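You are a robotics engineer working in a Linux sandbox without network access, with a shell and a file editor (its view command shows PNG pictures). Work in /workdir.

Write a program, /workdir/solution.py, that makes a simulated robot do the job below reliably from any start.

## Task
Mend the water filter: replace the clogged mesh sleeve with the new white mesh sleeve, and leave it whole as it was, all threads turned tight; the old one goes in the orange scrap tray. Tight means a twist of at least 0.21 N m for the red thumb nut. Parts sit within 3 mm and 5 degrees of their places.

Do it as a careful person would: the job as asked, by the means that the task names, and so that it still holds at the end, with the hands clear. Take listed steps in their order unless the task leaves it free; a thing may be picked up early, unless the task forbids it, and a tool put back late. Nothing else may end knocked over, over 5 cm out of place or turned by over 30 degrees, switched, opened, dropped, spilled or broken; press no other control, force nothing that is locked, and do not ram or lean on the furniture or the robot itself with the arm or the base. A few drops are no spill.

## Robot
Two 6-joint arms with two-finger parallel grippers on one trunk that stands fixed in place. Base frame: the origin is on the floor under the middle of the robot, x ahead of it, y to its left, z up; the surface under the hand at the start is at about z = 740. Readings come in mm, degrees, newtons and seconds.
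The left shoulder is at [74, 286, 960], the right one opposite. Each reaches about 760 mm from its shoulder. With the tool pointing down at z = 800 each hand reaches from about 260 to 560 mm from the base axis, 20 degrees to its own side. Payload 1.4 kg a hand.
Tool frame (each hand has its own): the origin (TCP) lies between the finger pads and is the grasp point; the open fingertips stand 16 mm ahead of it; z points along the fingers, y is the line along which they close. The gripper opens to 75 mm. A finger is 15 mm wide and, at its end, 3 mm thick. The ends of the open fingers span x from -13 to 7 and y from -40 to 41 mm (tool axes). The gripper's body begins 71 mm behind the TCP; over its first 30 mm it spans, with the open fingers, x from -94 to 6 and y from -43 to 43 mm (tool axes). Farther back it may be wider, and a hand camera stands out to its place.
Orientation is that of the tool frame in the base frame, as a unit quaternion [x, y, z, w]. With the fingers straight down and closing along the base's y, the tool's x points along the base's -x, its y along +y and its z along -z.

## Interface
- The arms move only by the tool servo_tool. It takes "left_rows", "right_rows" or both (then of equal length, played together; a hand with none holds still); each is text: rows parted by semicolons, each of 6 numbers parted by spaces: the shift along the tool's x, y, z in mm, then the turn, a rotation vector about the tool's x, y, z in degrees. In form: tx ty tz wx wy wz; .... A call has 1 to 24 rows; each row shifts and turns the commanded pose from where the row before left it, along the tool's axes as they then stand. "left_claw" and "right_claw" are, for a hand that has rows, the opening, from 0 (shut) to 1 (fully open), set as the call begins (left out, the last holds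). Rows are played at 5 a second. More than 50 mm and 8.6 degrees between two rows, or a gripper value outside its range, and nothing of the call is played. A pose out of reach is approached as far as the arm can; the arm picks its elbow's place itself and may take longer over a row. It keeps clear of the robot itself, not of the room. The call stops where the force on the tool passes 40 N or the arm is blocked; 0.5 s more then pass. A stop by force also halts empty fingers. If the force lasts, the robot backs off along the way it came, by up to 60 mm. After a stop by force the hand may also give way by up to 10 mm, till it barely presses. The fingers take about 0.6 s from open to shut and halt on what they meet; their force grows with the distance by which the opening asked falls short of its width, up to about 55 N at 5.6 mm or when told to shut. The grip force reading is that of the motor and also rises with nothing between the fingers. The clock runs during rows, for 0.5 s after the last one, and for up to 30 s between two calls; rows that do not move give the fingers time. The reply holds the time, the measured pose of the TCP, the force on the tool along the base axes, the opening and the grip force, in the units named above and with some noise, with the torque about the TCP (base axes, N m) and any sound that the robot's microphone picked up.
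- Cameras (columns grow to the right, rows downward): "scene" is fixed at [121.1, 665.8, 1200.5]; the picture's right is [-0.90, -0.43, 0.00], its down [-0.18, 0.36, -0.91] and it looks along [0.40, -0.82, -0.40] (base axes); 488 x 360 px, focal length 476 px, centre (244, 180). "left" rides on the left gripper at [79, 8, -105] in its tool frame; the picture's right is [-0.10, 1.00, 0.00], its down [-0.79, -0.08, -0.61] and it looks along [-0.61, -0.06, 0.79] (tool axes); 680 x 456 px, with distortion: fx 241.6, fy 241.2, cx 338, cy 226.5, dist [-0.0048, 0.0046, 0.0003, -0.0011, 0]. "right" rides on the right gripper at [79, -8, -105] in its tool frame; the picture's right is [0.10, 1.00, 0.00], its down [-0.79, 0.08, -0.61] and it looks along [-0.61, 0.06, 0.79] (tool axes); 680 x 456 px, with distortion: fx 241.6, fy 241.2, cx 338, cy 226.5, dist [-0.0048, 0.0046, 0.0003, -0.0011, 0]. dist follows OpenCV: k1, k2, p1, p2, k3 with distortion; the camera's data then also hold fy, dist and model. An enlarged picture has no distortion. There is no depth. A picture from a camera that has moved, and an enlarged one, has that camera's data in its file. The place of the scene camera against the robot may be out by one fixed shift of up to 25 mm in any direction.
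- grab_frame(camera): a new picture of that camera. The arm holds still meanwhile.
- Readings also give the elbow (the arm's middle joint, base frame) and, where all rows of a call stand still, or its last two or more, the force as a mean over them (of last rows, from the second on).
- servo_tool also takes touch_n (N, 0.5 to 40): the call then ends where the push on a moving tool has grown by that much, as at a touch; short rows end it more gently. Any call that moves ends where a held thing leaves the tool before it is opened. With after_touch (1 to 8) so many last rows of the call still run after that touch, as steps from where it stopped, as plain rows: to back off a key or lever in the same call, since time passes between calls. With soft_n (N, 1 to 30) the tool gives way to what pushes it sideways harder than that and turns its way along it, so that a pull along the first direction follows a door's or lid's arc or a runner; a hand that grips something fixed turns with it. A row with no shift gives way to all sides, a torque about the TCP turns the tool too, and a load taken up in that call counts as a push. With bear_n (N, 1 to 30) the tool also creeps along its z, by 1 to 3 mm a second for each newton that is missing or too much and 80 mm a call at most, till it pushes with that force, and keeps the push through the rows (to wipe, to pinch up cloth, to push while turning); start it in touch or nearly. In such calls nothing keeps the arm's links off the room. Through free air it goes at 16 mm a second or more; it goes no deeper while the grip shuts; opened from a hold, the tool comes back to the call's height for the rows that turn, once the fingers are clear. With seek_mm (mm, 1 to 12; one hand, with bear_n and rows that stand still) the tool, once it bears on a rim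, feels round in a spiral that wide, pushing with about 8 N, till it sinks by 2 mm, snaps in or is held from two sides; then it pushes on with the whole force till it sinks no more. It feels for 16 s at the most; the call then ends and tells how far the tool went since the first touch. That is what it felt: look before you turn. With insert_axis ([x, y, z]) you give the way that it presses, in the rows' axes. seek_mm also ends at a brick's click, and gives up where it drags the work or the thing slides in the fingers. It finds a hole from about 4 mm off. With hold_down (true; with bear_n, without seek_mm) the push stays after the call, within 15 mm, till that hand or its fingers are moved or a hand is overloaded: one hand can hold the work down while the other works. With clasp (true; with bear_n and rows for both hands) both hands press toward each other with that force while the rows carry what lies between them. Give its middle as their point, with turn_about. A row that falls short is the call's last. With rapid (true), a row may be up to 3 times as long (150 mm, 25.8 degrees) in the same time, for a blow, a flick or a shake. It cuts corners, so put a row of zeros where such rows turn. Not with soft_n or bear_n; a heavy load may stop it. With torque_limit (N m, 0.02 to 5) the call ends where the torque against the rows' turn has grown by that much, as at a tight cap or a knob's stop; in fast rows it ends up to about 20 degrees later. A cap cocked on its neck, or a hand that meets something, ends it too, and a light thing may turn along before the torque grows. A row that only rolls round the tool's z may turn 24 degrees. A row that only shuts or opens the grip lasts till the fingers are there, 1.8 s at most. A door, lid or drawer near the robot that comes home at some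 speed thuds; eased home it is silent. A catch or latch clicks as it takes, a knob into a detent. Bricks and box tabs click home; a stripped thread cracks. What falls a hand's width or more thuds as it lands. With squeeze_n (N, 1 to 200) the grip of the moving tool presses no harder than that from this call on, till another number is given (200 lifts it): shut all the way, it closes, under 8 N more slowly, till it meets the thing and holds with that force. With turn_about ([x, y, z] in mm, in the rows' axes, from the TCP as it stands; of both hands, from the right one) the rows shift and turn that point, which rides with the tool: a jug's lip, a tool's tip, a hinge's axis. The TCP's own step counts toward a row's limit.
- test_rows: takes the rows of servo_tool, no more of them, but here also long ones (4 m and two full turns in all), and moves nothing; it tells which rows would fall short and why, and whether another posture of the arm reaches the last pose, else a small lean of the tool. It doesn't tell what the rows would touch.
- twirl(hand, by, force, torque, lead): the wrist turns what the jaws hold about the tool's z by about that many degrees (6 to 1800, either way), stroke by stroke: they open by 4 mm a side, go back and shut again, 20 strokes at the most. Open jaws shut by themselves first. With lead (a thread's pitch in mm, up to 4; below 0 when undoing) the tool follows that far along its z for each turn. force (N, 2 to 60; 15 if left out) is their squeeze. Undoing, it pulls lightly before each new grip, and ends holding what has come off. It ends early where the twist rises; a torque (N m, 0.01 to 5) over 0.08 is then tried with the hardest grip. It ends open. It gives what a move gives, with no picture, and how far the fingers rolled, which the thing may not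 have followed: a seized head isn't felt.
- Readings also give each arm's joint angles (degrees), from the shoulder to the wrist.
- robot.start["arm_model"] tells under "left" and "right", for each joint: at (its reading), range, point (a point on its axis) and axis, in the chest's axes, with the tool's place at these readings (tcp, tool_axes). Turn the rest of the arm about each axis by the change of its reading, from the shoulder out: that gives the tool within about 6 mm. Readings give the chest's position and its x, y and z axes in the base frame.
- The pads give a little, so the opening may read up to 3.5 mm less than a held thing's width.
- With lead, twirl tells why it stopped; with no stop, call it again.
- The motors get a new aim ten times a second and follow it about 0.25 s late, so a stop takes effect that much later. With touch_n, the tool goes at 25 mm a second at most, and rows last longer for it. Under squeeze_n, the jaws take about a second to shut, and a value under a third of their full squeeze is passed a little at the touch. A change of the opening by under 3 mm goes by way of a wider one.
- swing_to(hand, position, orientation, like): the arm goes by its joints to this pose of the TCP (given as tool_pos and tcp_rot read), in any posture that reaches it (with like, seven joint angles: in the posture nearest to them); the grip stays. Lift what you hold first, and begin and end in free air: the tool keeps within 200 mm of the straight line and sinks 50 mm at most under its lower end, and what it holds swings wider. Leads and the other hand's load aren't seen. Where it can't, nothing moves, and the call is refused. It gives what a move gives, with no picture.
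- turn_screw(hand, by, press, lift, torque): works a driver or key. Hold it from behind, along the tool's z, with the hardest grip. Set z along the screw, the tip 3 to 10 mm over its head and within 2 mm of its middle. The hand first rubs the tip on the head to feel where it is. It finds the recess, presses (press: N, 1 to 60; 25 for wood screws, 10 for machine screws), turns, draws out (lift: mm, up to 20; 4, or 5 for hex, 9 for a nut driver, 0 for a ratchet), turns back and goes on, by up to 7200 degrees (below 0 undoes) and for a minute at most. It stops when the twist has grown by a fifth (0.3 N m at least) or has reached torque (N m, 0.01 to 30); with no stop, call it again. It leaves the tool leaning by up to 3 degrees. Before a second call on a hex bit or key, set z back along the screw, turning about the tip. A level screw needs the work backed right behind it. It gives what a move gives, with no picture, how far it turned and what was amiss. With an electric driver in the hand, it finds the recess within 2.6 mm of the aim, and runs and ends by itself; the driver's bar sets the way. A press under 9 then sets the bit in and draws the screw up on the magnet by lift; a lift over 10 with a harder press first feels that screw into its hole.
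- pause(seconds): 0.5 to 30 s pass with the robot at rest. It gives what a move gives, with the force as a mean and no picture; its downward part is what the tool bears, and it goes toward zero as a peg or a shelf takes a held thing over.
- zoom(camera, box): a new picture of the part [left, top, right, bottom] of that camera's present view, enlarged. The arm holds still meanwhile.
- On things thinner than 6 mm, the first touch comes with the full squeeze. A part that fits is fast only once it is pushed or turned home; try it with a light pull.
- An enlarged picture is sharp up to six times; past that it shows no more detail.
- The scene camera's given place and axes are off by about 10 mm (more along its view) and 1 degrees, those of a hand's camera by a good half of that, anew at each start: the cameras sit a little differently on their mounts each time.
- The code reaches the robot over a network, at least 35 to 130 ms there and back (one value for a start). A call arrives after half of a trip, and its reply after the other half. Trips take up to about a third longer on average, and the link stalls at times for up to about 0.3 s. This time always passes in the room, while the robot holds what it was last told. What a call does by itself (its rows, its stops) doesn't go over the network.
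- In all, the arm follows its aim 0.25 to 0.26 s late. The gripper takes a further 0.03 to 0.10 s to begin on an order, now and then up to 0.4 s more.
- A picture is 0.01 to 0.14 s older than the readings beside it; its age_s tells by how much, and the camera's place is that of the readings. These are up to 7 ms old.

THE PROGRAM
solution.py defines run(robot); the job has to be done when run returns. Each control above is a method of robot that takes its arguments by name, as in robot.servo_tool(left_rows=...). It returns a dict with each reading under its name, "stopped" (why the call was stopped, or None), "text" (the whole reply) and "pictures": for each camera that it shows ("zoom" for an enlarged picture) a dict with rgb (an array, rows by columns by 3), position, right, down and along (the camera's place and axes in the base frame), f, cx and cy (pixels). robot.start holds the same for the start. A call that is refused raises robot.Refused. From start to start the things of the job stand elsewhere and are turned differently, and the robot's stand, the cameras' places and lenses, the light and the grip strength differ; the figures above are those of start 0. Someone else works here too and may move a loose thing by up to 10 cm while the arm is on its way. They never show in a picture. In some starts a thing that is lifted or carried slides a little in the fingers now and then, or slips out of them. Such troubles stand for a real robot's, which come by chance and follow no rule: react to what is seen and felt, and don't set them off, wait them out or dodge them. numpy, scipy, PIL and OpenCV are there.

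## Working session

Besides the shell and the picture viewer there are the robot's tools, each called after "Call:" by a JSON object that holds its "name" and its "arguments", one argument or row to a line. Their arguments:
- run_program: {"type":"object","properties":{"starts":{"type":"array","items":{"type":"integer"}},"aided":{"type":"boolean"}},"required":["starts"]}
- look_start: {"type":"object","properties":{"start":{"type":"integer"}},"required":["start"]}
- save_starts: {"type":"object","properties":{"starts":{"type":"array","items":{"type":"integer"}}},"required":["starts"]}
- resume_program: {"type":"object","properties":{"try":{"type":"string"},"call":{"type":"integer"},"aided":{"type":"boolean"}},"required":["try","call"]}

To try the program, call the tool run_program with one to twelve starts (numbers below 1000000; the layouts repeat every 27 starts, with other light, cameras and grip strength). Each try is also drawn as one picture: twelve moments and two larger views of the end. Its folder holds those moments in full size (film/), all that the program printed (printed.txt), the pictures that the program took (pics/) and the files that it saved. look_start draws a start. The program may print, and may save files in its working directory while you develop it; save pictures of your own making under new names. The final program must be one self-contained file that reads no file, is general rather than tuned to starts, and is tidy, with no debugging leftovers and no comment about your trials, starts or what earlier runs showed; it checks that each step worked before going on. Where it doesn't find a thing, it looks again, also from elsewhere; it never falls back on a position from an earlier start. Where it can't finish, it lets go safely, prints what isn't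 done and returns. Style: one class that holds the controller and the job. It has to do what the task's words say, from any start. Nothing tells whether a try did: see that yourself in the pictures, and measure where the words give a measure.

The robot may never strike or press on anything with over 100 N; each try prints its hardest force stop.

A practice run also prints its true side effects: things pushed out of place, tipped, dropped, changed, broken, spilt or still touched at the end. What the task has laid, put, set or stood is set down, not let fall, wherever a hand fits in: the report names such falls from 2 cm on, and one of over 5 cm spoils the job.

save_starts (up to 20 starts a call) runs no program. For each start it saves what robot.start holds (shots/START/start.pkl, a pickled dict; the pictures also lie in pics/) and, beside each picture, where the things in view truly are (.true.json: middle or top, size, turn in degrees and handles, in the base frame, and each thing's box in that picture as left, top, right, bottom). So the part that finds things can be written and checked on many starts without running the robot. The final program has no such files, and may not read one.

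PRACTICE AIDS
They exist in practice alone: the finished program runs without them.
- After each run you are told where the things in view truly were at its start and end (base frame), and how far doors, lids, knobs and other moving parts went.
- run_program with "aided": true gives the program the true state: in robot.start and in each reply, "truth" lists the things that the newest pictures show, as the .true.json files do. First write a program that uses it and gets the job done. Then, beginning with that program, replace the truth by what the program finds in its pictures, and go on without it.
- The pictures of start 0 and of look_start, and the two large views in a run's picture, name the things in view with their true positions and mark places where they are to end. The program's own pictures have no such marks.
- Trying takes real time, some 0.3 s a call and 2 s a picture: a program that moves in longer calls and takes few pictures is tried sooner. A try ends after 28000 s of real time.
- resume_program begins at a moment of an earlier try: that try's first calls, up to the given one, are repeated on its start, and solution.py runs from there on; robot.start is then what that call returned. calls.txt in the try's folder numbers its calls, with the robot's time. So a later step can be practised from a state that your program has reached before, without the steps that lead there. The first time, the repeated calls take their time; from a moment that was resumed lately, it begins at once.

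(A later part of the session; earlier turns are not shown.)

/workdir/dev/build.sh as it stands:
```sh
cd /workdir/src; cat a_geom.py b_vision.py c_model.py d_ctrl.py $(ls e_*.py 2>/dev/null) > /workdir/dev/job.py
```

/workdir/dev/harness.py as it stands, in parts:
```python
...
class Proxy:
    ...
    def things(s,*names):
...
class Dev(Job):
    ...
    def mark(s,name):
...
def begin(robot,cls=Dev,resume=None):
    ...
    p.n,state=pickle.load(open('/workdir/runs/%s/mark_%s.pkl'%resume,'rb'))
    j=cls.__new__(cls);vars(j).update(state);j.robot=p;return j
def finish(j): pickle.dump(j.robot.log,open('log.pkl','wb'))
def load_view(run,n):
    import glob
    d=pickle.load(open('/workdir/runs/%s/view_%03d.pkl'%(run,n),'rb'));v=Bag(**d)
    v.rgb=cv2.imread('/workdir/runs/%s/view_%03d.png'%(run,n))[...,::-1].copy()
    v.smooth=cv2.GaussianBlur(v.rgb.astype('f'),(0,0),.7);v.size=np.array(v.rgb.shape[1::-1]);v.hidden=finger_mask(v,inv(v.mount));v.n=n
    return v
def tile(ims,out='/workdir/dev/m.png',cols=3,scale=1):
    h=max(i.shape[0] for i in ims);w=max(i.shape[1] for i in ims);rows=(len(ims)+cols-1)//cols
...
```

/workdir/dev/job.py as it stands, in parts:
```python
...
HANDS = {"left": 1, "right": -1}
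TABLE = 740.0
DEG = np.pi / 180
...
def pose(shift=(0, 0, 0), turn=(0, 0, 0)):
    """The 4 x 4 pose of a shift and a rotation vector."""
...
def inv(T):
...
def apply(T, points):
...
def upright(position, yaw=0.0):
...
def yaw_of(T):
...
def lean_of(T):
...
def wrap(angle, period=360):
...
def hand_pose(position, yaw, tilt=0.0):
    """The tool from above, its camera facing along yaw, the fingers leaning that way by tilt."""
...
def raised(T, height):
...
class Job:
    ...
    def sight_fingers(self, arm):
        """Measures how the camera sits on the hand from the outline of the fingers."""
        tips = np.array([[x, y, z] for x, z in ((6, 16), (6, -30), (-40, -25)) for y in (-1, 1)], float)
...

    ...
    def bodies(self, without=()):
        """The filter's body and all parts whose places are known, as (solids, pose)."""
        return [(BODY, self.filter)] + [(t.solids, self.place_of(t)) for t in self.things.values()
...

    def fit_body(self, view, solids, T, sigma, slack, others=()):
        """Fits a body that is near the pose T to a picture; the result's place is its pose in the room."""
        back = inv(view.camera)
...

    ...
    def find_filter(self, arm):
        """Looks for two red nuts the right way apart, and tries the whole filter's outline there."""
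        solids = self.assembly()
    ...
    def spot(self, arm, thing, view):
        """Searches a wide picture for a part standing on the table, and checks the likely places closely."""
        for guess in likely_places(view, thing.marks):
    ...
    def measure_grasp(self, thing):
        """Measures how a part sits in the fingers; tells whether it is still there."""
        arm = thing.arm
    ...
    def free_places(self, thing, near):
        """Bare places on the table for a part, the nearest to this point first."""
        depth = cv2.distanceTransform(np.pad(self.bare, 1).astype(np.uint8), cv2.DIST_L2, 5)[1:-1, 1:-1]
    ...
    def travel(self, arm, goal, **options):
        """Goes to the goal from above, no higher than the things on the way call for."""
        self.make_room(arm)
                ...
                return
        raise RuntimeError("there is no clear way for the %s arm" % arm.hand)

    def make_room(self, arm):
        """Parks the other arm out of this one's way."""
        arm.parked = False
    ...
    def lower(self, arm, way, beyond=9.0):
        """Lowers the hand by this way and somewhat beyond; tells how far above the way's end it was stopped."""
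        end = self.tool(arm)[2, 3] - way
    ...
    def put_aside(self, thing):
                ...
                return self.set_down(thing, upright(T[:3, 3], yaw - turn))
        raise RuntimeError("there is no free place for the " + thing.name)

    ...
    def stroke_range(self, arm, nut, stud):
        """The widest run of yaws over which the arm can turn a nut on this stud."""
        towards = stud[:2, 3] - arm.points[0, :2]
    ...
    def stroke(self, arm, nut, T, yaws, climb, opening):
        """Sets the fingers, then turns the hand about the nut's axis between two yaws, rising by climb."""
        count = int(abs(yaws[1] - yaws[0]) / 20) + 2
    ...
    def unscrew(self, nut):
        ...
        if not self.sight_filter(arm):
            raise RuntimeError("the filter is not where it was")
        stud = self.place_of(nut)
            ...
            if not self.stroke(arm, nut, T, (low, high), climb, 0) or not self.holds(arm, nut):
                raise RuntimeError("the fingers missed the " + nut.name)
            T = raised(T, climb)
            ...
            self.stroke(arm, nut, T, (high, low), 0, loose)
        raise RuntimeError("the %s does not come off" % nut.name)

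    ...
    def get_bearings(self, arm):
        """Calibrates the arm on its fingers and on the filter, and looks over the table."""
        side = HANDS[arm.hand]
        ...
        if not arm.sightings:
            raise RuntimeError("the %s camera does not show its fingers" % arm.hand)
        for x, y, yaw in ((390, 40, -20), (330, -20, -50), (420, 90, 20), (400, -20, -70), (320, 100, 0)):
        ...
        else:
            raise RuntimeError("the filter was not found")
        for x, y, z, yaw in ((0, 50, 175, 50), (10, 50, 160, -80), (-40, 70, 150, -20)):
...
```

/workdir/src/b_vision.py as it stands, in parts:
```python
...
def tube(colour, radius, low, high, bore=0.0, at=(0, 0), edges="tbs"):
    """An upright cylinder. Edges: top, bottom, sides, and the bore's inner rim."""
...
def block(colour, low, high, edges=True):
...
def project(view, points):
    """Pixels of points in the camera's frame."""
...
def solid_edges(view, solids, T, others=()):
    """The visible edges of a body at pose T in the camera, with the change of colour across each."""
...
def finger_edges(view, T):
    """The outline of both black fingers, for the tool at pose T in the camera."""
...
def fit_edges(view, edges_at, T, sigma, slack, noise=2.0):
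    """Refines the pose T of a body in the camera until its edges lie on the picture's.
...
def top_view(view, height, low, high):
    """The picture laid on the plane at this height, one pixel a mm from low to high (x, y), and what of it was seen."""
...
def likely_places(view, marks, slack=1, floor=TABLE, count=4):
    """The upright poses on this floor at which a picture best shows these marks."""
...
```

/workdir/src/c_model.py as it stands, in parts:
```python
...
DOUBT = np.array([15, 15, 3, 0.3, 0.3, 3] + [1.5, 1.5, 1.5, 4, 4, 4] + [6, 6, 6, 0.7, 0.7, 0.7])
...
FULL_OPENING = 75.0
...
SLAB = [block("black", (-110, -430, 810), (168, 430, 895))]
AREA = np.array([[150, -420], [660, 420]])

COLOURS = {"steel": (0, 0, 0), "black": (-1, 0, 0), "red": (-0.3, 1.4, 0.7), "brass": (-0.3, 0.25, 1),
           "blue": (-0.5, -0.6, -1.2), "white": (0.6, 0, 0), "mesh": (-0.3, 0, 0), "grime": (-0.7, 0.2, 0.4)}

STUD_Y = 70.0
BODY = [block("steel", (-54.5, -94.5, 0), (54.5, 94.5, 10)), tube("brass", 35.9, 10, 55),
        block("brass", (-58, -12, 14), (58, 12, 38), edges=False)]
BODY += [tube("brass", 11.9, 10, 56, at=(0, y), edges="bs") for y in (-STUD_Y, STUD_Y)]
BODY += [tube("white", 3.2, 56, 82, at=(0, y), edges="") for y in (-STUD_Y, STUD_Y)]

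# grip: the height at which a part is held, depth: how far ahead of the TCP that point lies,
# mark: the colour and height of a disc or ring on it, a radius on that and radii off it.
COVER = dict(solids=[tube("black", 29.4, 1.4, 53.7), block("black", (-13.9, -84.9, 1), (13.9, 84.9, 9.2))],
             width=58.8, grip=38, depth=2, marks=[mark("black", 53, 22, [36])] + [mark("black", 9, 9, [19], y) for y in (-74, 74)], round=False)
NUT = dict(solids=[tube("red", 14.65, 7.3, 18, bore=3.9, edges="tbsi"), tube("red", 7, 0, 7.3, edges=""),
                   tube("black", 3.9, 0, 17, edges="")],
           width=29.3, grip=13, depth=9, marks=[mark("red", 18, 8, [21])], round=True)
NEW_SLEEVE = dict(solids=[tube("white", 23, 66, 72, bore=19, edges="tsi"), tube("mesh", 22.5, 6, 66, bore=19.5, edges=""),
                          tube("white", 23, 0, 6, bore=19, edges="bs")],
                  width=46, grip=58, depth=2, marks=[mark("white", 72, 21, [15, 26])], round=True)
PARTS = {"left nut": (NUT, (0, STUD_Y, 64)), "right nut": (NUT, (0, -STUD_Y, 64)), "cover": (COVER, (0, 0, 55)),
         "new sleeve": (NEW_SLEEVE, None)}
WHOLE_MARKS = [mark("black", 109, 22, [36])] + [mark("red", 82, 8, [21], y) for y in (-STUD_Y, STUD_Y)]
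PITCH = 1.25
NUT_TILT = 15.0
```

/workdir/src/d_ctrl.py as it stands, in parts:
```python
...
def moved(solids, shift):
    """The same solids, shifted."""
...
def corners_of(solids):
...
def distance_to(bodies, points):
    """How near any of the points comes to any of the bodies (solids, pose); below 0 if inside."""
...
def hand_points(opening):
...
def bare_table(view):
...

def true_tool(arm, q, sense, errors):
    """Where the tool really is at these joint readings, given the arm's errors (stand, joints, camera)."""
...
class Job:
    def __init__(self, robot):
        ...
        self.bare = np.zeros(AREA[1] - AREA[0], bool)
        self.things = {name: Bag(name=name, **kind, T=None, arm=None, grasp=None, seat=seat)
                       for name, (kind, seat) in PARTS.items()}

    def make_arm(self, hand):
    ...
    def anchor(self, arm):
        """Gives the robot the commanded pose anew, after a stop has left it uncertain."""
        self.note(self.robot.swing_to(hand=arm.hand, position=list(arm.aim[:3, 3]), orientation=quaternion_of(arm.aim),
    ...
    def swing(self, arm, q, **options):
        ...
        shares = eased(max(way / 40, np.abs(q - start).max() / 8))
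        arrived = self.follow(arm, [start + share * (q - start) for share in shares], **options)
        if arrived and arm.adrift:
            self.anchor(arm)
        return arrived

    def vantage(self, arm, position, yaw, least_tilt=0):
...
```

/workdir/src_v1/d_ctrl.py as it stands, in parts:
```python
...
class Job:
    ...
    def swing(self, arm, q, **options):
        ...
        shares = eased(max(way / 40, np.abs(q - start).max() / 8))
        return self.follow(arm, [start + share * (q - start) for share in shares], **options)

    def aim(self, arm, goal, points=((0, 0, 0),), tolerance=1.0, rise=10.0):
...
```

View /workdir/dev/m.png

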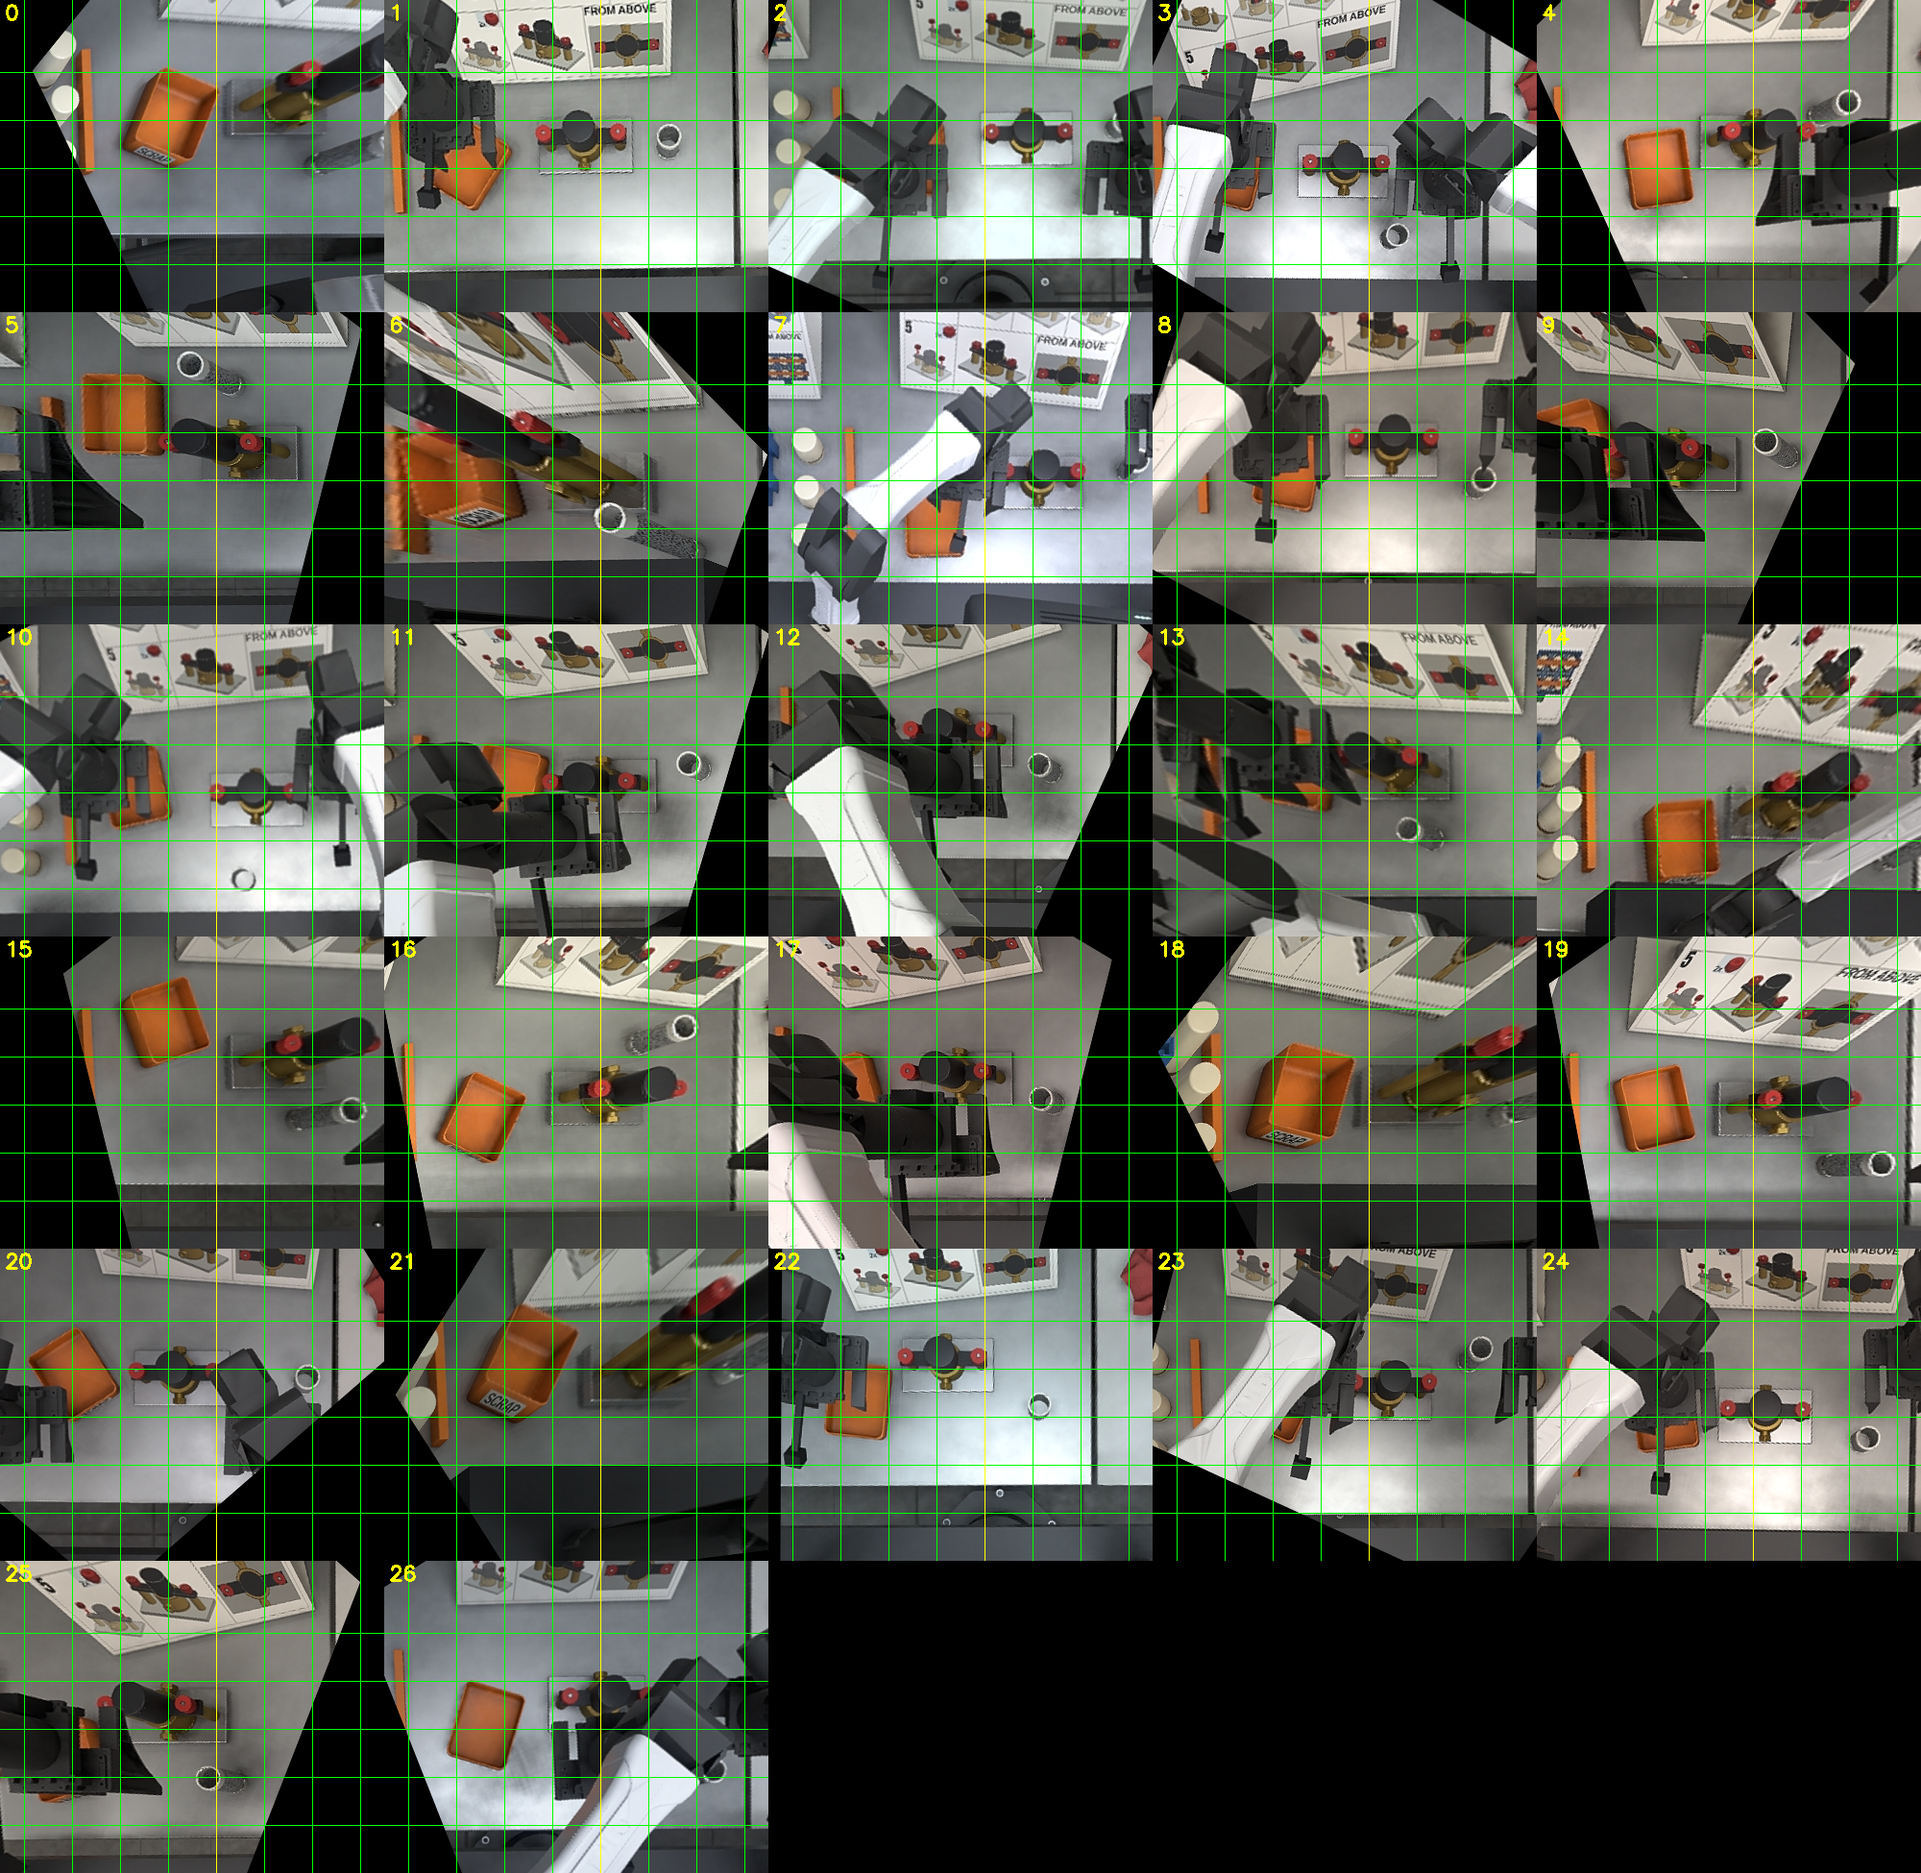

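```bash
cd /workdir; python3 - <<'E'
s=open('src/c_model.py').read()
i=s.index('COLOURS = ')
s=s[:i]+'''COLOURS = {"steel": (0, 0, 0), "black": (-1, 0, 0), "red": (-0.3, 1.4, 0.7), "brass": (-0.3, 0.25, 1),
           "blue": (-0.5, -0.6, -1.2), "white": (0.6, 0, 0), "mesh": (-0.3, 0, 0), "grime": (-0.7, 0.2, 0.4),
           "tan": (-0.2, 0.25, 0.6), "orange": (0, 0.55, 0.85)}

STUDS = (-70.0, 70.0)
BODY = [block("steel", (-54.3, -93.4, 0), (54.3, 93.4, 12)), tube("brass", 35.9, 12, 54.7, bore=26.1, edges="tbsi")]
BODY += [block("brass", (x, -14, 18), (x + 36, 14, 46), edges=False) for x in (-62, 26)]
BODY += [tube("brass", 11.85, 12, 54.6, at=(0, y)) for y in STUDS]
BODY += [tube("steel", 4, 54.6, 82, at=(0, y), edges="s") for y in STUDS]


def sleeve(rim, mesh, foot, edges):
    solids = [tube(rim, 22.9, 62, 72, bore=18.9, edges="tsi"), tube(mesh, 22, 10, 62, bore=19.5, edges=edges),
              tube(foot, 22.9, 0, 10, bore=18.9)]
    return dict(solids=solids, marks=[mark(rim, 72, 21, [15, 26])], width=45.8, top=72, grip=62, depth=2, gates=[39])


# A part is held at the height grip, that far (depth) ahead of the TCP. On its way down to its seat
# it has to pass something narrow at each of the heights in gates.
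COVER = dict(solids=[tube("black", 29.3, 0.7, 53.2), block("black", (-13.85, -84.8, 0.7), (13.85, 84.8, 9))],
             marks=[mark("black", 53, 22, [36])] + [mark("black", 9, 9, [19], y) for y in STUDS],
             width=58.8, top=53, grip=38, depth=2, gates=[47, 27])
NUT = dict(solids=[tube("red", 14.65, 6.7, 17.6, bore=3.9, edges="tbsi"), tube("red", 7, 0, 6.7, edges=""),
                   tube("black", 3.9, 0, 17, edges="")],
           marks=[mark("red", 18, 8, [21])], width=29.3, top=18, grip=13, depth=9, gates=[18])
STRAINER = dict(solids=[tube("blue", 22.05, 30.2, 43.6, bore=13.9, edges="tbsi"), tube("blue", 17, 0, 30.2, bore=14, edges="")],
                marks=[mark("blue", 43.6, 18, [28])], width=44.5, top=44, grip=39, depth=11, gates=[30])
TRAY = dict(solids=[block("orange", (-60, -75, 0), (60, 75, 4))]
            + [block("orange", (x, -75, 0), (x + 4, 75, 30)) for x in (-60, 56)]
            + [block("orange", (-60, y, 0), (60, y + 4, 30)) for y in (-75, 71)])
PARTS = {"right nut": (NUT, (0, STUDS[0], 64)), "left nut": (NUT, (0, STUDS[1], 64)), "cover": (COVER, (0, 0, 55)),
         "strainer": (STRAINER, (0, 0, 58)), "old sleeve": (sleeve("tan", "grime", "tan", "s"), (0, 0, 16)),
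         "new sleeve": (sleeve("white", "mesh", "steel", ""), (0, 0, 16)), "tray": (TRAY, (0, 0, 0))}
WHOLE_MARKS = [mark("black", 109, 22, [36])] + [mark("red", 82, 8, [21], y) for y in STUDS]
PITCH = 1.25
NUT_TILT = 15.0
'''
open('src/c_model.py','w').write(s)

s=open('src/d_ctrl.py').read()
s=s.replace('''        self.things = {name: Bag(name=name, **kind, T=None, arm=None, grasp=None, seat=seat)
                       for name, (kind, seat) in PARTS.items()}
''','''        self.things = {name: make_thing(name, *part) for name, part in PARTS.items()}
''')
s=s.replace('''def true_tool(''','''def tray_place(view):
    """Where a picture shows the orange tray, or None."""
    levels = []
    for height in (4, 30):
        tint, seen = top_view(view, TABLE + height, *AREA)
        red, yellow = tint[..., 1], tint[..., 2]
        levels.append(np.where((red > 0.33) & (yellow > 0.45) & (red < 0.95 * yellow), 1.0, -1.0) * seen)
    level = cv2.resize(np.min(levels, 0), None, fx=0.5, fy=0.5, interpolation=cv2.INTER_AREA).astype(np.float32)
    cells = np.dstack([*np.mgrid[-100:101:2, -100:101:2], np.zeros((101, 101))])
    best = (0.3, None)
    for yaw in range(-90, 90, 6):
        inside = (np.abs(apply(upright((0, 0, 0), -yaw), cells)[..., :2]) < TRAY["solids"][0].high[:2]).all(2)
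        score = cv2.filter2D(level, -1, (inside / inside.sum()).astype(np.float32), borderType=cv2.BORDER_CONSTANT)
        if score.max() > best[0]:
            middle = np.argwhere(score > score.max() - 0.01).mean(0)
            best = (score.max(), upright((*(2 * middle + AREA[0]), TABLE), yaw))
    return best[1]


def make_thing(name, kind, seat):
    """A part is in the hand of arm (at grasp), on the filter (at rest) or on the table (at T)."""
    fitted = name not in ("new sleeve", "tray")
    return Bag(name=name, **kind, round=all(s.round for s in kind["solids"]), seat=pose(seat), untouched=fitted,
               rest=pose(seat) if fitted else None, T=None, arm=None, grasp=None)


def true_tool(''')
s=s.replace('''        arrived = self.follow(arm, [start + share * (q - start) for share in shares], **options)
        if arrived and arm.adrift:
            self.anchor(arm)
        return arrived
''','''        return self.follow(arm, [start + share * (q - start) for share in shares], **options)
''')
s=s.replace('''"""Gives the robot the commanded pose anew, after a stop has left it uncertain."""''','''"""Gives the robot the commanded pose anew; rows only add up, so it drifts, and a stop leaves it uncertain."""''')
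open('src/d_ctrl.py','w').write(s)
E
cat > src/e_job.py <<'E'
    def sight_fingers(self, arm):
        """Measures how the camera sits on the hand from the outline of the fingers."""
        tips = np.array([[x, y, z] for x, z in ((6, 16), (6, -30), (-40, -25)) for y in (-1, 1)], float)
        view = self.look(arm, apply(self.tool(arm), tips * [1, arm.opening / 2 + 8, 1]), 14)
        fits = [fit_edges(view, lambda T: finger_edges(view, T), pose((0, 0, nearer)) @ inv(true_mount(arm, arm.errors)),
                          DOUBT[12:], 15, 0.8) for nearer in (0, -9, 9)]
        fit = max(fits, key=lambda f: f.share)
        if fit.share > 0.7:
            self.learn(arm, fit, None)
        return fit.share > 0.7

    def place_of(self, thing):
        if thing.arm:
            return self.tool(thing.arm) @ thing.grasp
        return thing.T if thing.rest is None else self.filter @ thing.rest

    def bodies(self, without=()):
        """The filter's body and all parts whose places are known, as (solids, pose)."""
        return [(BODY, self.filter)] + [(t.solids, self.place_of(t)) for t in self.things.values()
                                        if t.name not in without and self.place_of(t) is not None]

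    def fit_body(self, view, solids, T, sigma, slack, others=()):
        """Fits a body that is near the pose T to a picture; the result's place is its pose in the room."""
        back = inv(view.camera)
        others = [(body, back @ place) for body, place in others]
        fit = fit_edges(view, lambda guess: solid_edges(view, solids, guess, others), back @ T, sigma, slack)
        fit.place = view.camera @ fit.T
        return fit

    def assembly(self):
        """The solids of the filter's body with the parts that have not been touched yet."""
        return BODY + [s for t in self.things.values() if t.untouched for s in moved(t.solids, t.seat[:3, 3])]

    def fit_filter(self, arm, slack):
        solids = self.assembly()
        view = self.look(arm, apply(self.filter, corners_of(solids)), slack)
        others = self.bodies([t.name for t in self.things.values() if t.untouched or t.T is not None])[1:]
        return self.fit_body(view, solids, self.filter, [slack] * 3 + [slack / 4] * 3, slack, others)

    def sight_filter(self, arm, near=(0, 0, 60)):
        """Measures anew where the filter stands, most exactly near this point of it; tells whether it was seen."""
        for slack in (6, 20):
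            fit = self.fit_filter(arm, slack)
            if fit.share > 0.6:
                self.filter = upright(apply(fit.place, near), yaw_of(fit.place)) @ pose(-np.array(near))
                return True
        return False

    def find_filter(self, arm):
        """Looks for two red nuts the right way apart, and tries the whole filter's outline there."""
        solids = self.assembly()
        for guess in likely_places(self.look(arm), WHOLE_MARKS, 17, count=3):
            view = self.look(arm, apply(guess, corners_of(solids)), 25)
            fit = self.fit_body(view, solids, guess, [25] * 3 + [6] * 3, 20)
            if fit.share > 0.6 and lean_of(fit.place) < 12:
                if self.filter is None:
                    self.filter = upright(np.append(fit.place[:2, 3], TABLE), yaw_of(fit.place))
                self.learn(arm, fit, self.filter)
                return True
        return False

    def fit_thing(self, arm, thing, guess, shift, lean):
        """Fits a part to a close picture; it may be off the guess by about this shift and lean."""
        view = self.look(arm, apply(guess, corners_of(thing.solids)), shift + 8)
        sigma = [shift, shift, 4, lean, lean, 0.01 if thing.round else shift]
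        return self.fit_body(view, thing.solids, guess, sigma, shift + 2, self.bodies([thing.name]))

    def locate(self, arm, thing, guess, slack=6):
        """Measures a part that stands on the table near the guess; tells whether it is there."""
        fit = self.fit_thing(arm, thing, guess, slack, 0.7)
        if fit.share > 0.6:
            thing.T = upright(apply(fit.place, (0, 0, thing.grip)) - [0, 0, thing.grip], yaw_of(fit.place))
        return fit.share > 0.6

    def spot(self, arm, thing, view):
        """Searches a wide picture for a part standing on the table, and checks the likely places closely."""
        if thing.name == "tray":
            thing.T = tray_place(view)
            return thing.T is not None
        return any(distance_to(self.bodies([thing.name]), guess[None, :3, 3] + [0, 0, 5]) > 5
                   and self.locate(arm, thing, guess, 10) for guess in likely_places(view, thing.marks))

    def search(self, thing, near):
        """Looks for a part from place after place, first from those nearest to this point."""
        thing.T = None
        for x, y in sorted(OUTLOOKS, key=lambda place: np.linalg.norm(near - [60, 0] - place)):
            arm = self.arms["left" if y > 0 else "right"]
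            q = self.vantage(arm, (x, y, TABLE + 215), 0)
            if q is not None and self.held(arm) in (None, self.things["old sleeve"]):
                self.travel(arm, self.tool(arm, q))
                if self.spot(arm, thing, self.survey(arm)):
                    return
        raise RuntimeError("the %s was not found" % thing.name)

    def survey(self, arm):
        """A wide picture, in which what the hand holds counts as hiding the view."""
        view, thing = self.look(arm), self.held(arm)
        if thing:
            pixels = project(view, apply(inv(view.camera) @ self.place_of(thing), corners_of(thing.solids)))
            hull = cv2.convexHull(np.round(pixels).astype(np.int32))
            cv2.polylines(cv2.fillPoly(view.hidden, [hull], 255), [hull], True, 255, 9)
        return view

    def measure_grasp(self, thing):
        """Measures how a part sits in the fingers; tells whether it is still there."""
        arm = thing.arm
        if not self.holds(arm, thing):
            return False
        for shift, lean in ((3, 2), (10, 8)):
            fit = self.fit_thing(arm, thing, self.place_of(thing), shift, lean)
            if fit.share > 0.55:
                thing.grasp = true_mount(arm, arm.errors) @ fit.T
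                break
        return True

    # ------------------------------------------------------------ planning

    def clearance(self, tool, opening, without=(), load=None):
        points = hand_points(opening) if load is None else np.vstack([hand_points(opening), load])
        return distance_to(self.bodies(without) + [(SLAB, np.eye(4))], apply(tool, points))

    def grasp_pose(self, thing, T, yaw, tilt):
        return hand_pose(T[:3, 3] + [0, 0, thing.grip], yaw, tilt) @ pose((0, 0, -thing.depth))

    def merit(self, arm, thing, T, yaw, tilt):
        """How well the arm can hold a part at this place and lift it from there; below 0 if it can't."""
        tool = self.grasp_pose(thing, T, yaw, tilt)
        low = self.solve(arm, tool)
        if self.room(arm, low) < 2 or apply(tool, (110, 0, -95))[2] < TABLE + 35:
            return -1.0
        rise = max(TABLE + 50 + thing.seat[2, 3] + thing.gates[0] - T[2, 3], 60)
        room = min(self.room(arm, low), self.room(arm, self.solve(arm, raised(tool, rise), low)))
        beside = [thing.name] + [t.name for t in self.things.values() if t.rest is not None and t.name != "cover"]
        clear = min(self.clearance(raised(tool, z), thing.width + 16, beside) for z in (0, 25, 50))
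        if room < 2 or clear < 3:
            return -1.0
        return min(room, 15) / 15 + min(clear, 20) / 20 - abs(low[5]) / 400

    def best_yaw(self, arm, thing, T, tilt, yaws=None):
        towards = T[:2, 3] - arm.points[0, :2]
        if yaws is None:
            yaws = np.arctan2(towards[1], towards[0]) / DEG + np.arange(-105, 106, 15)
        return max((self.merit(arm, thing, T, yaw, tilt), yaw) for yaw in yaws)

    def plan(self, thing, places, arms=None):
        """The arm, its lean and its yaws that serve best to hold a part at each of these places in turn."""
        plans = []
        for arm in arms or self.arms.values():
            for tilt in (NUT_TILT,) if "nut" in thing.name else (15, 25, 35):
                for turn in [None] if thing.round else [t + back for t in range(-30, 31, 15) for back in (0, 180)]:
                    found = [self.best_yaw(arm, thing, T, tilt, None if thing.round else [yaw_of(T) + turn]) for T in places]
                    merits, yaws = zip(*found)
                    if min(merits) > 0:
                        cost = tilt / 60 + (0 if thing.round else abs(wrap(turn, 180)) / 150)
                        plans.append(Bag(merit=min(merits) + 0.1 * sum(merits) - cost, arm=arm, tilt=tilt, yaws=yaws))
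        return max(plans, key=lambda plan: plan.merit, default=None)

    def free_places(self, thing, near):
        """Bare places on the table for a part, the nearest to this point first."""
        depth = cv2.distanceTransform(np.pad(self.bare, 1).astype(np.uint8), cv2.DIST_L2, 5)[1:-1, 1:-1]
        corners, bodies, places = corners_of(thing.solids)[:, :2], self.bodies([thing.name]), []
        for cell in np.argwhere(depth[::15, ::15] > thing.width / 2 + 10) * 15:
            for yaw in [0] if thing.round else (0, 45, 90, -45):
                T = upright((*(cell + AREA[0]), TABLE), yaw_of(self.filter) + yaw)
                foot = apply(T, np.column_stack([corners, np.full(len(corners), 3)]))
                cells = np.clip(foot[:, :2] - AREA[0], 0, np.array(depth.shape) - 1).astype(int)
                gap = min(depth[tuple(cells.T)].min() + 15, distance_to(bodies, foot))
                if gap > 25:
                    places.append((np.linalg.norm(T[:2, 3] - near) + abs(yaw) - 4 * min(gap, 55), len(places), T))
        return [T for _, _, T in sorted(places)]

    # ------------------------------------------------------------ carrying

    def held(self, arm):
        return next((t for t in self.things.values() if t.arm is arm), None)

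    def travel(self, arm, goal, **options):
        """Goes to the goal from above, no higher than the things on the way call for."""
        self.make_room(arm)
        thing = self.held(arm)
        load = apply(thing.grasp, corners_of(thing.solids)) if thing else None
        start, opening = self.tool(arm, arm.want), max(arm.opening, options.get("opening", 0))
        for height in np.arange(min(start[2, 3], goal[2, 3]), TABLE + 300, 10):
            ends = [self.solve(arm, raised(start, max(height - start[2, 3], 0)), arm.want),
                    self.solve(arm, raised(goal, max(height - goal[2, 3], 0)))]
            if min(self.room(arm, q) for q in ends) < -4:
                break
            tools = [self.tool(arm, ends[0] + share * (ends[1] - ends[0])) for share in np.linspace(0, 1, 24)]
            lowest = min(apply(T, [[0, 0, 17]] if load is None else load)[:, 2].min() for T in tools)
            if lowest > TABLE + 35 and all(self.clearance(T, opening, [thing and thing.name], load) > 14 for T in tools):
                if height > start[2, 3] + 1:
                    self.glide(arm, tools[0], 25, rest=0)
                self.swing(arm, ends[1], **options)
                self.anchor(arm)
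                if height > goal[2, 3] + 1:
                    self.glide(arm, goal, 25)
                return
        raise RuntimeError("there is no clear way for the %s arm" % arm.hand)

    def make_room(self, arm):
        """Parks the other arm out of this one's way."""
        arm.parked = False
        for other in self.arms.values():
            if other is not arm and not other.parked:
                self.park(other)

    def park(self, arm):
        tool = self.tool(arm, arm.want)
        for height in (200, 170, 140):
            if tool[2, 3] < TABLE + height and self.room(arm, self.solve(arm, raised(tool, TABLE + height - tool[2, 3]), arm.want)) > -4:
                self.lift(arm, TABLE + height - tool[2, 3], 25, rest=0)
                break
        self.swing(arm, self.solve(arm, hand_pose((270, HANDS[arm.hand] * 400, TABLE + 250), 0, 15)), rest=0)
        arm.parked = True

    def holds(self, arm, thing):
        return -4.5 < arm.opening - thing.width < 2.5

    def take(self, arm, thing):
        thing.grasp = inv(self.tool(arm)) @ self.place_of(thing)
        thing.arm, thing.rest, thing.T, thing.untouched = arm, None, None, False

    def sight(self, arm, thing):
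        """Measures anew where a part stands; tells whether it is still about there."""
        if thing.rest is None:
            return self.locate(arm, thing, thing.T)
        return self.sight_filter(arm, apply(thing.rest, (0, 0, thing.grip)))

    def pick(self, thing, plan):
        """Takes a part and lifts it clear; tells whether that worked."""
        arm, clear = plan.arm, thing.top - thing.grip - thing.depth + 22

        def hold(height):
            return raised(self.grasp_pose(thing, self.place_of(thing), plan.yaws[0], plan.tilt), height)

        self.travel(arm, hold(clear + 25), opening=min(thing.width + 24, FULL_OPENING))
        if not self.sight(arm, thing):
            return False
        for _ in range(3):
            aimed = hold(clear)
            self.aim(arm, aimed, tolerance=1.5)
            if not self.sight(arm, thing):
                return False
            if np.linalg.norm((hold(clear) - aimed)[:2, 3]) < 2:
                break
        self.glide(arm, hold(0), 8)
        self.grip(arm, 0)
        if not self.holds(arm, thing):
            self.grip(arm, min(thing.width + 24, FULL_OPENING))
            self.lift(arm, clear + 10)
            return False
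        way = 15 if thing.rest is None else thing.gates[0] + 15
        self.take(arm, thing)
        self.lift(arm, way, 6)
        return self.measure_grasp(thing)

    def lower(self, arm, way, beyond=7.0):
        """Lowers the hand by this way and somewhat beyond; tells how far above the way's end it was stopped."""
        end = self.tool(arm)[2, 3] - way
        self.lift(arm, -way - beyond, 4)
        return self.tool(arm)[2, 3] - end

    def let_go(self, thing):
        arm = thing.arm
        self.lift(arm, self.tool(arm)[2, 3] - self.tool(arm, arm.want)[2, 3] - 2)
        place = self.place_of(thing)
        thing.T, thing.arm = upright(place[:3, 3], yaw_of(place)), None
        self.grip(arm, min(thing.width + 16, FULL_OPENING))
        self.lift(arm, 45)

    def turned_to(self, thing, position, yaw):
        """The upright pose of a held part at this place, with the hand facing along yaw."""
        return upright(position, yaw - (yaw_of(self.tool(thing.arm)) + 180 - yaw_of(self.place_of(thing))))

    def carry(self, thing, T):
        """Brings a held part to this pose; tells whether it is still in the fingers."""
        self.travel(thing.arm, T @ inv(thing.grasp))
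        return self.measure_grasp(thing)

    def set_down(self, thing, T):
        """Stands a held part at this place, above which it is."""
        arm = thing.arm
        self.glide(arm, raised(T, 8) @ inv(thing.grasp), 10)
        way = self.place_of(thing)[2, 3] - T[2, 3]
        for _ in range(3):
            if self.lower(arm, way) > -4:
                break
            way = 0
        self.let_go(thing)

    def put_aside(self, thing, near=None):
        arm, now = thing.arm, self.place_of(thing)
        tool = self.tool(arm)
        tilt, turn = 180 - lean_of(tool), yaw_of(tool) + 180 - yaw_of(now)
        for T in self.free_places(thing, now[:2, 3] - [110, 0] if near is None else near)[:60]:
            yaws = None if thing.round else yaw_of(T) + turn + np.array([0, 180])
            merit, yaw = self.best_yaw(arm, thing, T, tilt, yaws)
            if merit > 1.3:
                T = self.turned_to(thing, T[:3, 3], yaw)
                if not self.carry(thing, raised(T, 36)):
                    return False
                self.set_down(thing, T)
                return True
        raise RuntimeError("there is no free place for the " + thing.name)

    def scrap(self, thing):
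        """Stands a held part in the tray."""
        arm, tray = thing.arm, self.things["tray"]
        for _ in range(4):
            floor = raised(tray.T, 4)
            merit, yaw = self.best_yaw(arm, thing, floor, 180 - lean_of(self.tool(arm)))
            if merit < 0:
                return False
            T = self.turned_to(thing, floor[:3, 3], yaw)
            if not self.carry(thing, raised(T, 55)):
                return False
            if not self.spot(arm, tray, self.survey(arm)):
                self.search(tray, T[:2, 3])
            elif np.linalg.norm((tray.T - T)[:2, 3]) < 15:
                self.set_down(thing, T)
                return True
        return False

    # ------------------------------------------------------------ fitting parts

    def seat_of(self, thing):
        """Where a part belongs; the strainer goes where its sleeve stands."""
        below = self.things["new sleeve"]
        if thing.name == "strainer" and below.rest is not None:
            return self.filter @ pose(np.append(apply(below.rest, (0, 0, below.top))[:2], thing.seat[2, 3]))
        return self.filter @ thing.seat

    def line_up(self, thing, height, yaw, shift):
        """Brings a held part to this height over its seat, until the camera shows the two in line."""
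        arm = thing.arm
        points = [(0, 0, 0)] if thing.round else [(0, y, 0) for y in STUDS]
        for turn in range(4):
            if not self.measure_grasp(thing) or not self.sight_filter(arm, apply(thing.seat, (0, 0, height))):
                return False
            seat = self.seat_of(thing)
            if thing.round:
                seat = self.turned_to(thing, seat[:3, 3], yaw)
            elif abs(wrap(yaw_of(seat) - yaw_of(self.place_of(thing)))) > 90:
                seat = seat @ pose(turn=(0, 0, 180))
            goal = pose((*shift, height)) @ seat
            miss = apply(goal, points) - apply(self.place_of(thing), points)
            if turn and np.linalg.norm(miss[:, :2], axis=1).max() < 0.7 + 0.2 * turn and abs(miss[0, 2]) < 3:
                break
            self.aim(arm, goal @ inv(thing.grasp), apply(thing.grasp, points), 0.7)
        return True

    def height_of(self, thing):
        return self.place_of(thing)[2, 3] - self.seat_of(thing)[2, 3]

    def insert(self, thing, yaw):
        """Carries a part over its seat and lowers it through what it has to pass; tells whether that worked."""
        arm, seat = thing.arm, self.seat_of(thing)
        seat = self.turned_to(thing, seat[:3, 3], yaw)
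        self.travel(arm, raised(seat, thing.gates[0] + 22) @ inv(thing.grasp))
        for gate in thing.gates:
            for shift in FEELERS:
                if not self.line_up(thing, gate + 5, yaw, shift):
                    return False
                self.lower(arm, self.height_of(thing) - gate, 10)
                if self.height_of(thing) < gate - 4.5:
                    break
                self.lift(arm, self.tool(arm)[2, 3] - self.tool(arm, arm.want)[2, 3] + 10)
            else:
                return False
        return True

    def fit_in(self, thing, yaw):
        """Puts a held part onto its seat; tells whether the camera then shows it there."""
        arm = thing.arm
        if not self.insert(thing, yaw):
            return False
        self.lower(arm, self.height_of(thing))
        self.let_go(thing)
        thing.rest, thing.T = inv(self.filter) @ thing.T, None
        return self.sits(arm, thing)

    def sits(self, arm, thing):
        """Measures how a part sits on the filter; tells whether that is its right place."""
        if not self.sight_filter(arm, thing.seat[:3, 3] + [0, 0, thing.top]):
            return False
        fit = self.fit_thing(arm, thing, self.place_of(thing), 3, 2)
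        if fit.share < 0.55:
            return False
        thing.rest = inv(self.filter) @ fit.place
        off = apply(thing.rest, (0, 0, thing.top)) - apply(thing.seat, (0, 0, thing.top))
        print(thing.name, "sits", off, lean_of(thing.rest), yaw_of(thing.rest))
        return np.linalg.norm(off[:2]) < 2.8 and abs(off[2]) < 2.5

    # ------------------------------------------------------------ the nuts

    def stroke_range(self, arm, nut, stud):
        """The widest run of yaws over which the arm can turn a nut on this stud."""
        towards = stud[:2, 3] - arm.points[0, :2]
        yaws = np.arctan2(towards[1], towards[0]) / DEG + np.arange(-120, 121, 5)
        best, run, q = [], [], None
        for yaw in yaws:
            tool = self.grasp_pose(nut, stud, yaw, NUT_TILT)
            q = self.solve(arm, tool, q)
            high = None if q is None else self.solve(arm, raised(tool, 25), q)
            run = run + [yaw] if min(self.room(arm, q), self.room(arm, high)) > 3 else []
            best = max(best, run, key=len)
        return (best[0], best[-1]) if best else (0, 0)

    def stroke(self, arm, nut, T, yaws, climb, opening, **options):
        """Sets the fingers, then turns the hand about the nut's axis between two yaws, rising by climb."""
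        count = int(abs(yaws[1] - yaws[0]) / 20) + 2
        even = np.arange(1, count + 1) / count
        path = [arm.want]
        for share in (even + np.sin(even * np.pi / 2) ** 2) / 2:
            tool = self.grasp_pose(nut, raised(T, share * climb), yaws[0] + share * (yaws[1] - yaws[0]), NUT_TILT)
            path.append(self.solve(arm, tool, path[-1]))
        return self.follow(arm, path, rest=0, opening=opening, rapid=True, **options)

    def nut_plan(self, nut):
        stud = self.seat_of(nut)
        spans = [(self.stroke_range(arm, nut, stud), arm) for arm in self.arms.values()]
        return max(spans, key=lambda s: min(s[0][1] - s[0][0], 200) - np.linalg.norm(stud[:2, 3] - s[1].points[0, :2]) / 10)

    def come_to_nut(self, arm, nut, yaw):
        """Sets the open fingers around a nut on its stud."""
        self.travel(arm, raised(self.grasp_pose(nut, self.place_of(nut), yaw, NUT_TILT), 55), opening=nut.width + 8)
        if not self.sight(arm, nut):
            raise RuntimeError("the filter is not where it was")
        self.aim(arm, self.grasp_pose(nut, raised(self.place_of(nut), 18), yaw, NUT_TILT), tolerance=1.5)
        self.glide(arm, self.grasp_pose(nut, self.place_of(nut), yaw, NUT_TILT), 6)

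    def unscrew(self, nut):
        (low, high), arm = self.nut_plan(nut)
        loose, climb = nut.width + 8, PITCH * (high - low) / 360
        self.come_to_nut(arm, nut, low)
        stud = self.place_of(nut)
        for count, rise in enumerate(np.arange(0, 14, climb)):
            T = raised(stud, rise)
            if not self.stroke(arm, nut, T, (low, high), climb, 0) or not self.holds(arm, nut):
                raise RuntimeError("the fingers missed the " + nut.name)
            T = raised(T, climb)
            if rise + climb > 5.5:
                before = self.tool(arm)[2, 3]
                self.lift(arm, 11, rest=0)
                if self.tool(arm)[2, 3] > before + 5:
                    nut.rest, nut.T = None, raised(T, self.tool(arm)[2, 3] - before)
                    self.take(arm, nut)
                    self.lift(arm, 22, 8)
                    return
                self.glide(arm, self.grasp_pose(nut, T, high, NUT_TILT), rest=0)
            self.stroke(arm, nut, T, (high, low), 0, loose)
            if count % 3 == 2:
                self.anchor(arm)
        raise RuntimeError("the %s does not come off" % nut.name)

    # ------------------------------------------------------------ the job

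    def get_bearings(self, arm):
        """Calibrates the arm on its fingers and on the filter, and looks over the table."""
        side = HANDS[arm.hand]
        self.make_room(arm)
        for x, y, yaw in ((250, 170, 0), (270, 120, -50), (260, 220, 40)):
            self.swing(arm, self.vantage(arm, (x, side * y, TABLE + 210), side * yaw), opening=30)
            seen = self.sight_fingers(arm)
            self.grip(arm, FULL_OPENING)
            if self.sight_fingers(arm) and seen:
                break
        if not arm.sightings:
            raise RuntimeError("the %s camera does not show its fingers" % arm.hand)
        for x, y, yaw in ((390, 40, -20), (330, -20, -50), (420, 90, 20), (400, -20, -70), (320, 100, 0)):
            q = self.vantage(arm, (x, side * y, TABLE + 210), side * yaw)
            if q is not None and self.swing(arm, q) and self.find_filter(arm):
                break
        else:
            raise RuntimeError("the filter was not found")
        for x, y, z, yaw in ((0, 50, 175, 50), (10, 50, 160, -80), (-40, 70, 150, -20)):
            q = self.vantage(arm, apply(self.filter, (x, side * y, z)), side * yaw, 12)
            if q is not None:
                self.swing(arm, q, opening=FULL_OPENING)
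                fit = self.fit_filter(arm, 15)
                if fit.share > 0.6:
                    self.learn(arm, fit, self.filter)
        for x, y, yaw in ((380, 60, 0), (270, 130, 0)):
            self.swing(arm, self.vantage(arm, (x, side * y, TABLE + 235), side * yaw))
            view = self.look(arm)
            self.bare |= bare_table(view)
            for name in ("new sleeve", "tray"):
                if self.things[name].T is None:
                    self.spot(arm, self.things[name], view)
E
cat >> src/c_model.py <<'E'
FEELERS = [(0, 0), (0, 0), (1.5, 0), (-1.5, 0), (0, 1.5), (0, -1.5)]
OUTLOOKS = [(x, y) for x in (250, 350, 450) for y in (-230, -70, 70, 230)]
E
python3 - <<'E'
s=open('/workdir/dev/harness.py').read()
s=s.replace("j=cls.__new__(cls);vars(j).update(state);j.robot=p;return j","""j=cls.__new__(cls);vars(j).update(state);j.robot=p
    old=j.things;j.things={n:make_thing(n,*part) for n,part in PARTS.items()}
    for n,o in old.items():
        t=j.things[n]
        if hasattr(o,'rest'):
            for k in vars(o):
                if k in('rest','T','arm','grasp','untouched') or not hasattr(t,k): setattr(t,k,getattr(o,k))
        elif o.seat is None: t.rest=None;t.untouched=False;t.T=o.T;t.arm=o.arm;t.grasp=o.grasp
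    return j""")
open('/workdir/dev/harness.py','w').write(s)
E
bash dev/build.sh; cd dev; export OMP_NUM_THREADS=1; cat > t4.py <<'E'
from harness import *
import glob
ims=[]
for run in('013_start1','013_start5','013_start14','013_start16'):
    for f in sorted(glob.glob('/workdir/runs/%s/view_0[0-4]*.pkl'%run)):
        v=load_view(run,int(f[-7:-4]))
        if v.f>250 or v.filter is None: continue
        t=time.time();T=tray_place(v);print(run,v.n,v.hand,None if T is None else (T[:3,3],yaw_of(T)),time.time()-t)
        im=v.rgb.copy()
        if T is not None:
            for z in(4,30): cv2.polylines(im,[project(v,apply(inv(v.camera)@T,[(-60,-75,z),(60,-75,z),(60,75,z),(-60,75,z)])).astype('i')],True,(0,255,0))
        ims.append(im)
tile(ims[:20],cols=5,scale=.55)
E
python3 t4.py
```

```text
013_start1 17 left (array([417.2, 279.6, 740. ]), np.float64(54.0)) 0.9011197090148926
013_start1 20 left (array([418.57, 279.71, 740.  ]), np.float64(54.0)) 0.8011703491210938
013_start1 27 right (array([411., 303., 740.]), np.float64(54.0)) 0.7080671787261963
013_start1 39 right (array([418.8, 284.4, 740. ]), np.float64(54.0)) 0.724088191986084
013_start1 41 right (array([417.75, 283.5 , 740.  ]), np.float64(54.0)) 0.7182385921478271
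013_start5 14 left (array([512., 130., 740.]), np.float64(-90.0)) 0.7347187995910645
013_start5 18 left (array([514., 128., 740.]), np.float64(-90.0)) 0.7360711097717285
013_start5 27 right (array([523. , 149.5, 740. ]), np.float64(-90.0)) 0.7194490432739258
013_start5 37 right (array([515.62, 130.  , 740.  ]), np.float64(-90.0)) 0.7071447372436523
013_start5 40 right None 0.6992912292480469
013_start14 17 left (array([318.  , 217.43, 740.  ]), np.float64(-90.0)) 0.7202985286712646
013_start14 20 left (array([318., 213., 740.]), np.float64(-84.0)) 0.7069559097290039
013_start14 28 right (array([328., 211., 740.]), np.float64(-90.0)) 0.7259645462036133
013_start14 38 right (array([317.14, 216.29, 740.  ]), np.float64(-90.0)) 0.74761962890625
013_start14 40 right (array([318.4, 218.8, 740. ]), np.float64(-90.0)) 0.7644999027252197
013_start16 17 left (array([353.2, 266.4, 740. ]), np.float64(59.99999999999999)) 0.8037676811218262
013_start16 21 left (array([351., 263., 740.]), np.float64(59.99999999999999)) 0.7355055809020996
013_start16 28 right (array([359., 259., 740.]), np.float64(59.99999999999999)) 0.742262601852417
013_start16 38 right (array([352., 264., 740.]), np.float64(59.99999999999999)) 0.7287285327911377
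013_start16 41 right (array([351.56, 265.78, 740.  ]), np.float64(59.99999999999999)) 0.7559473514556885
```

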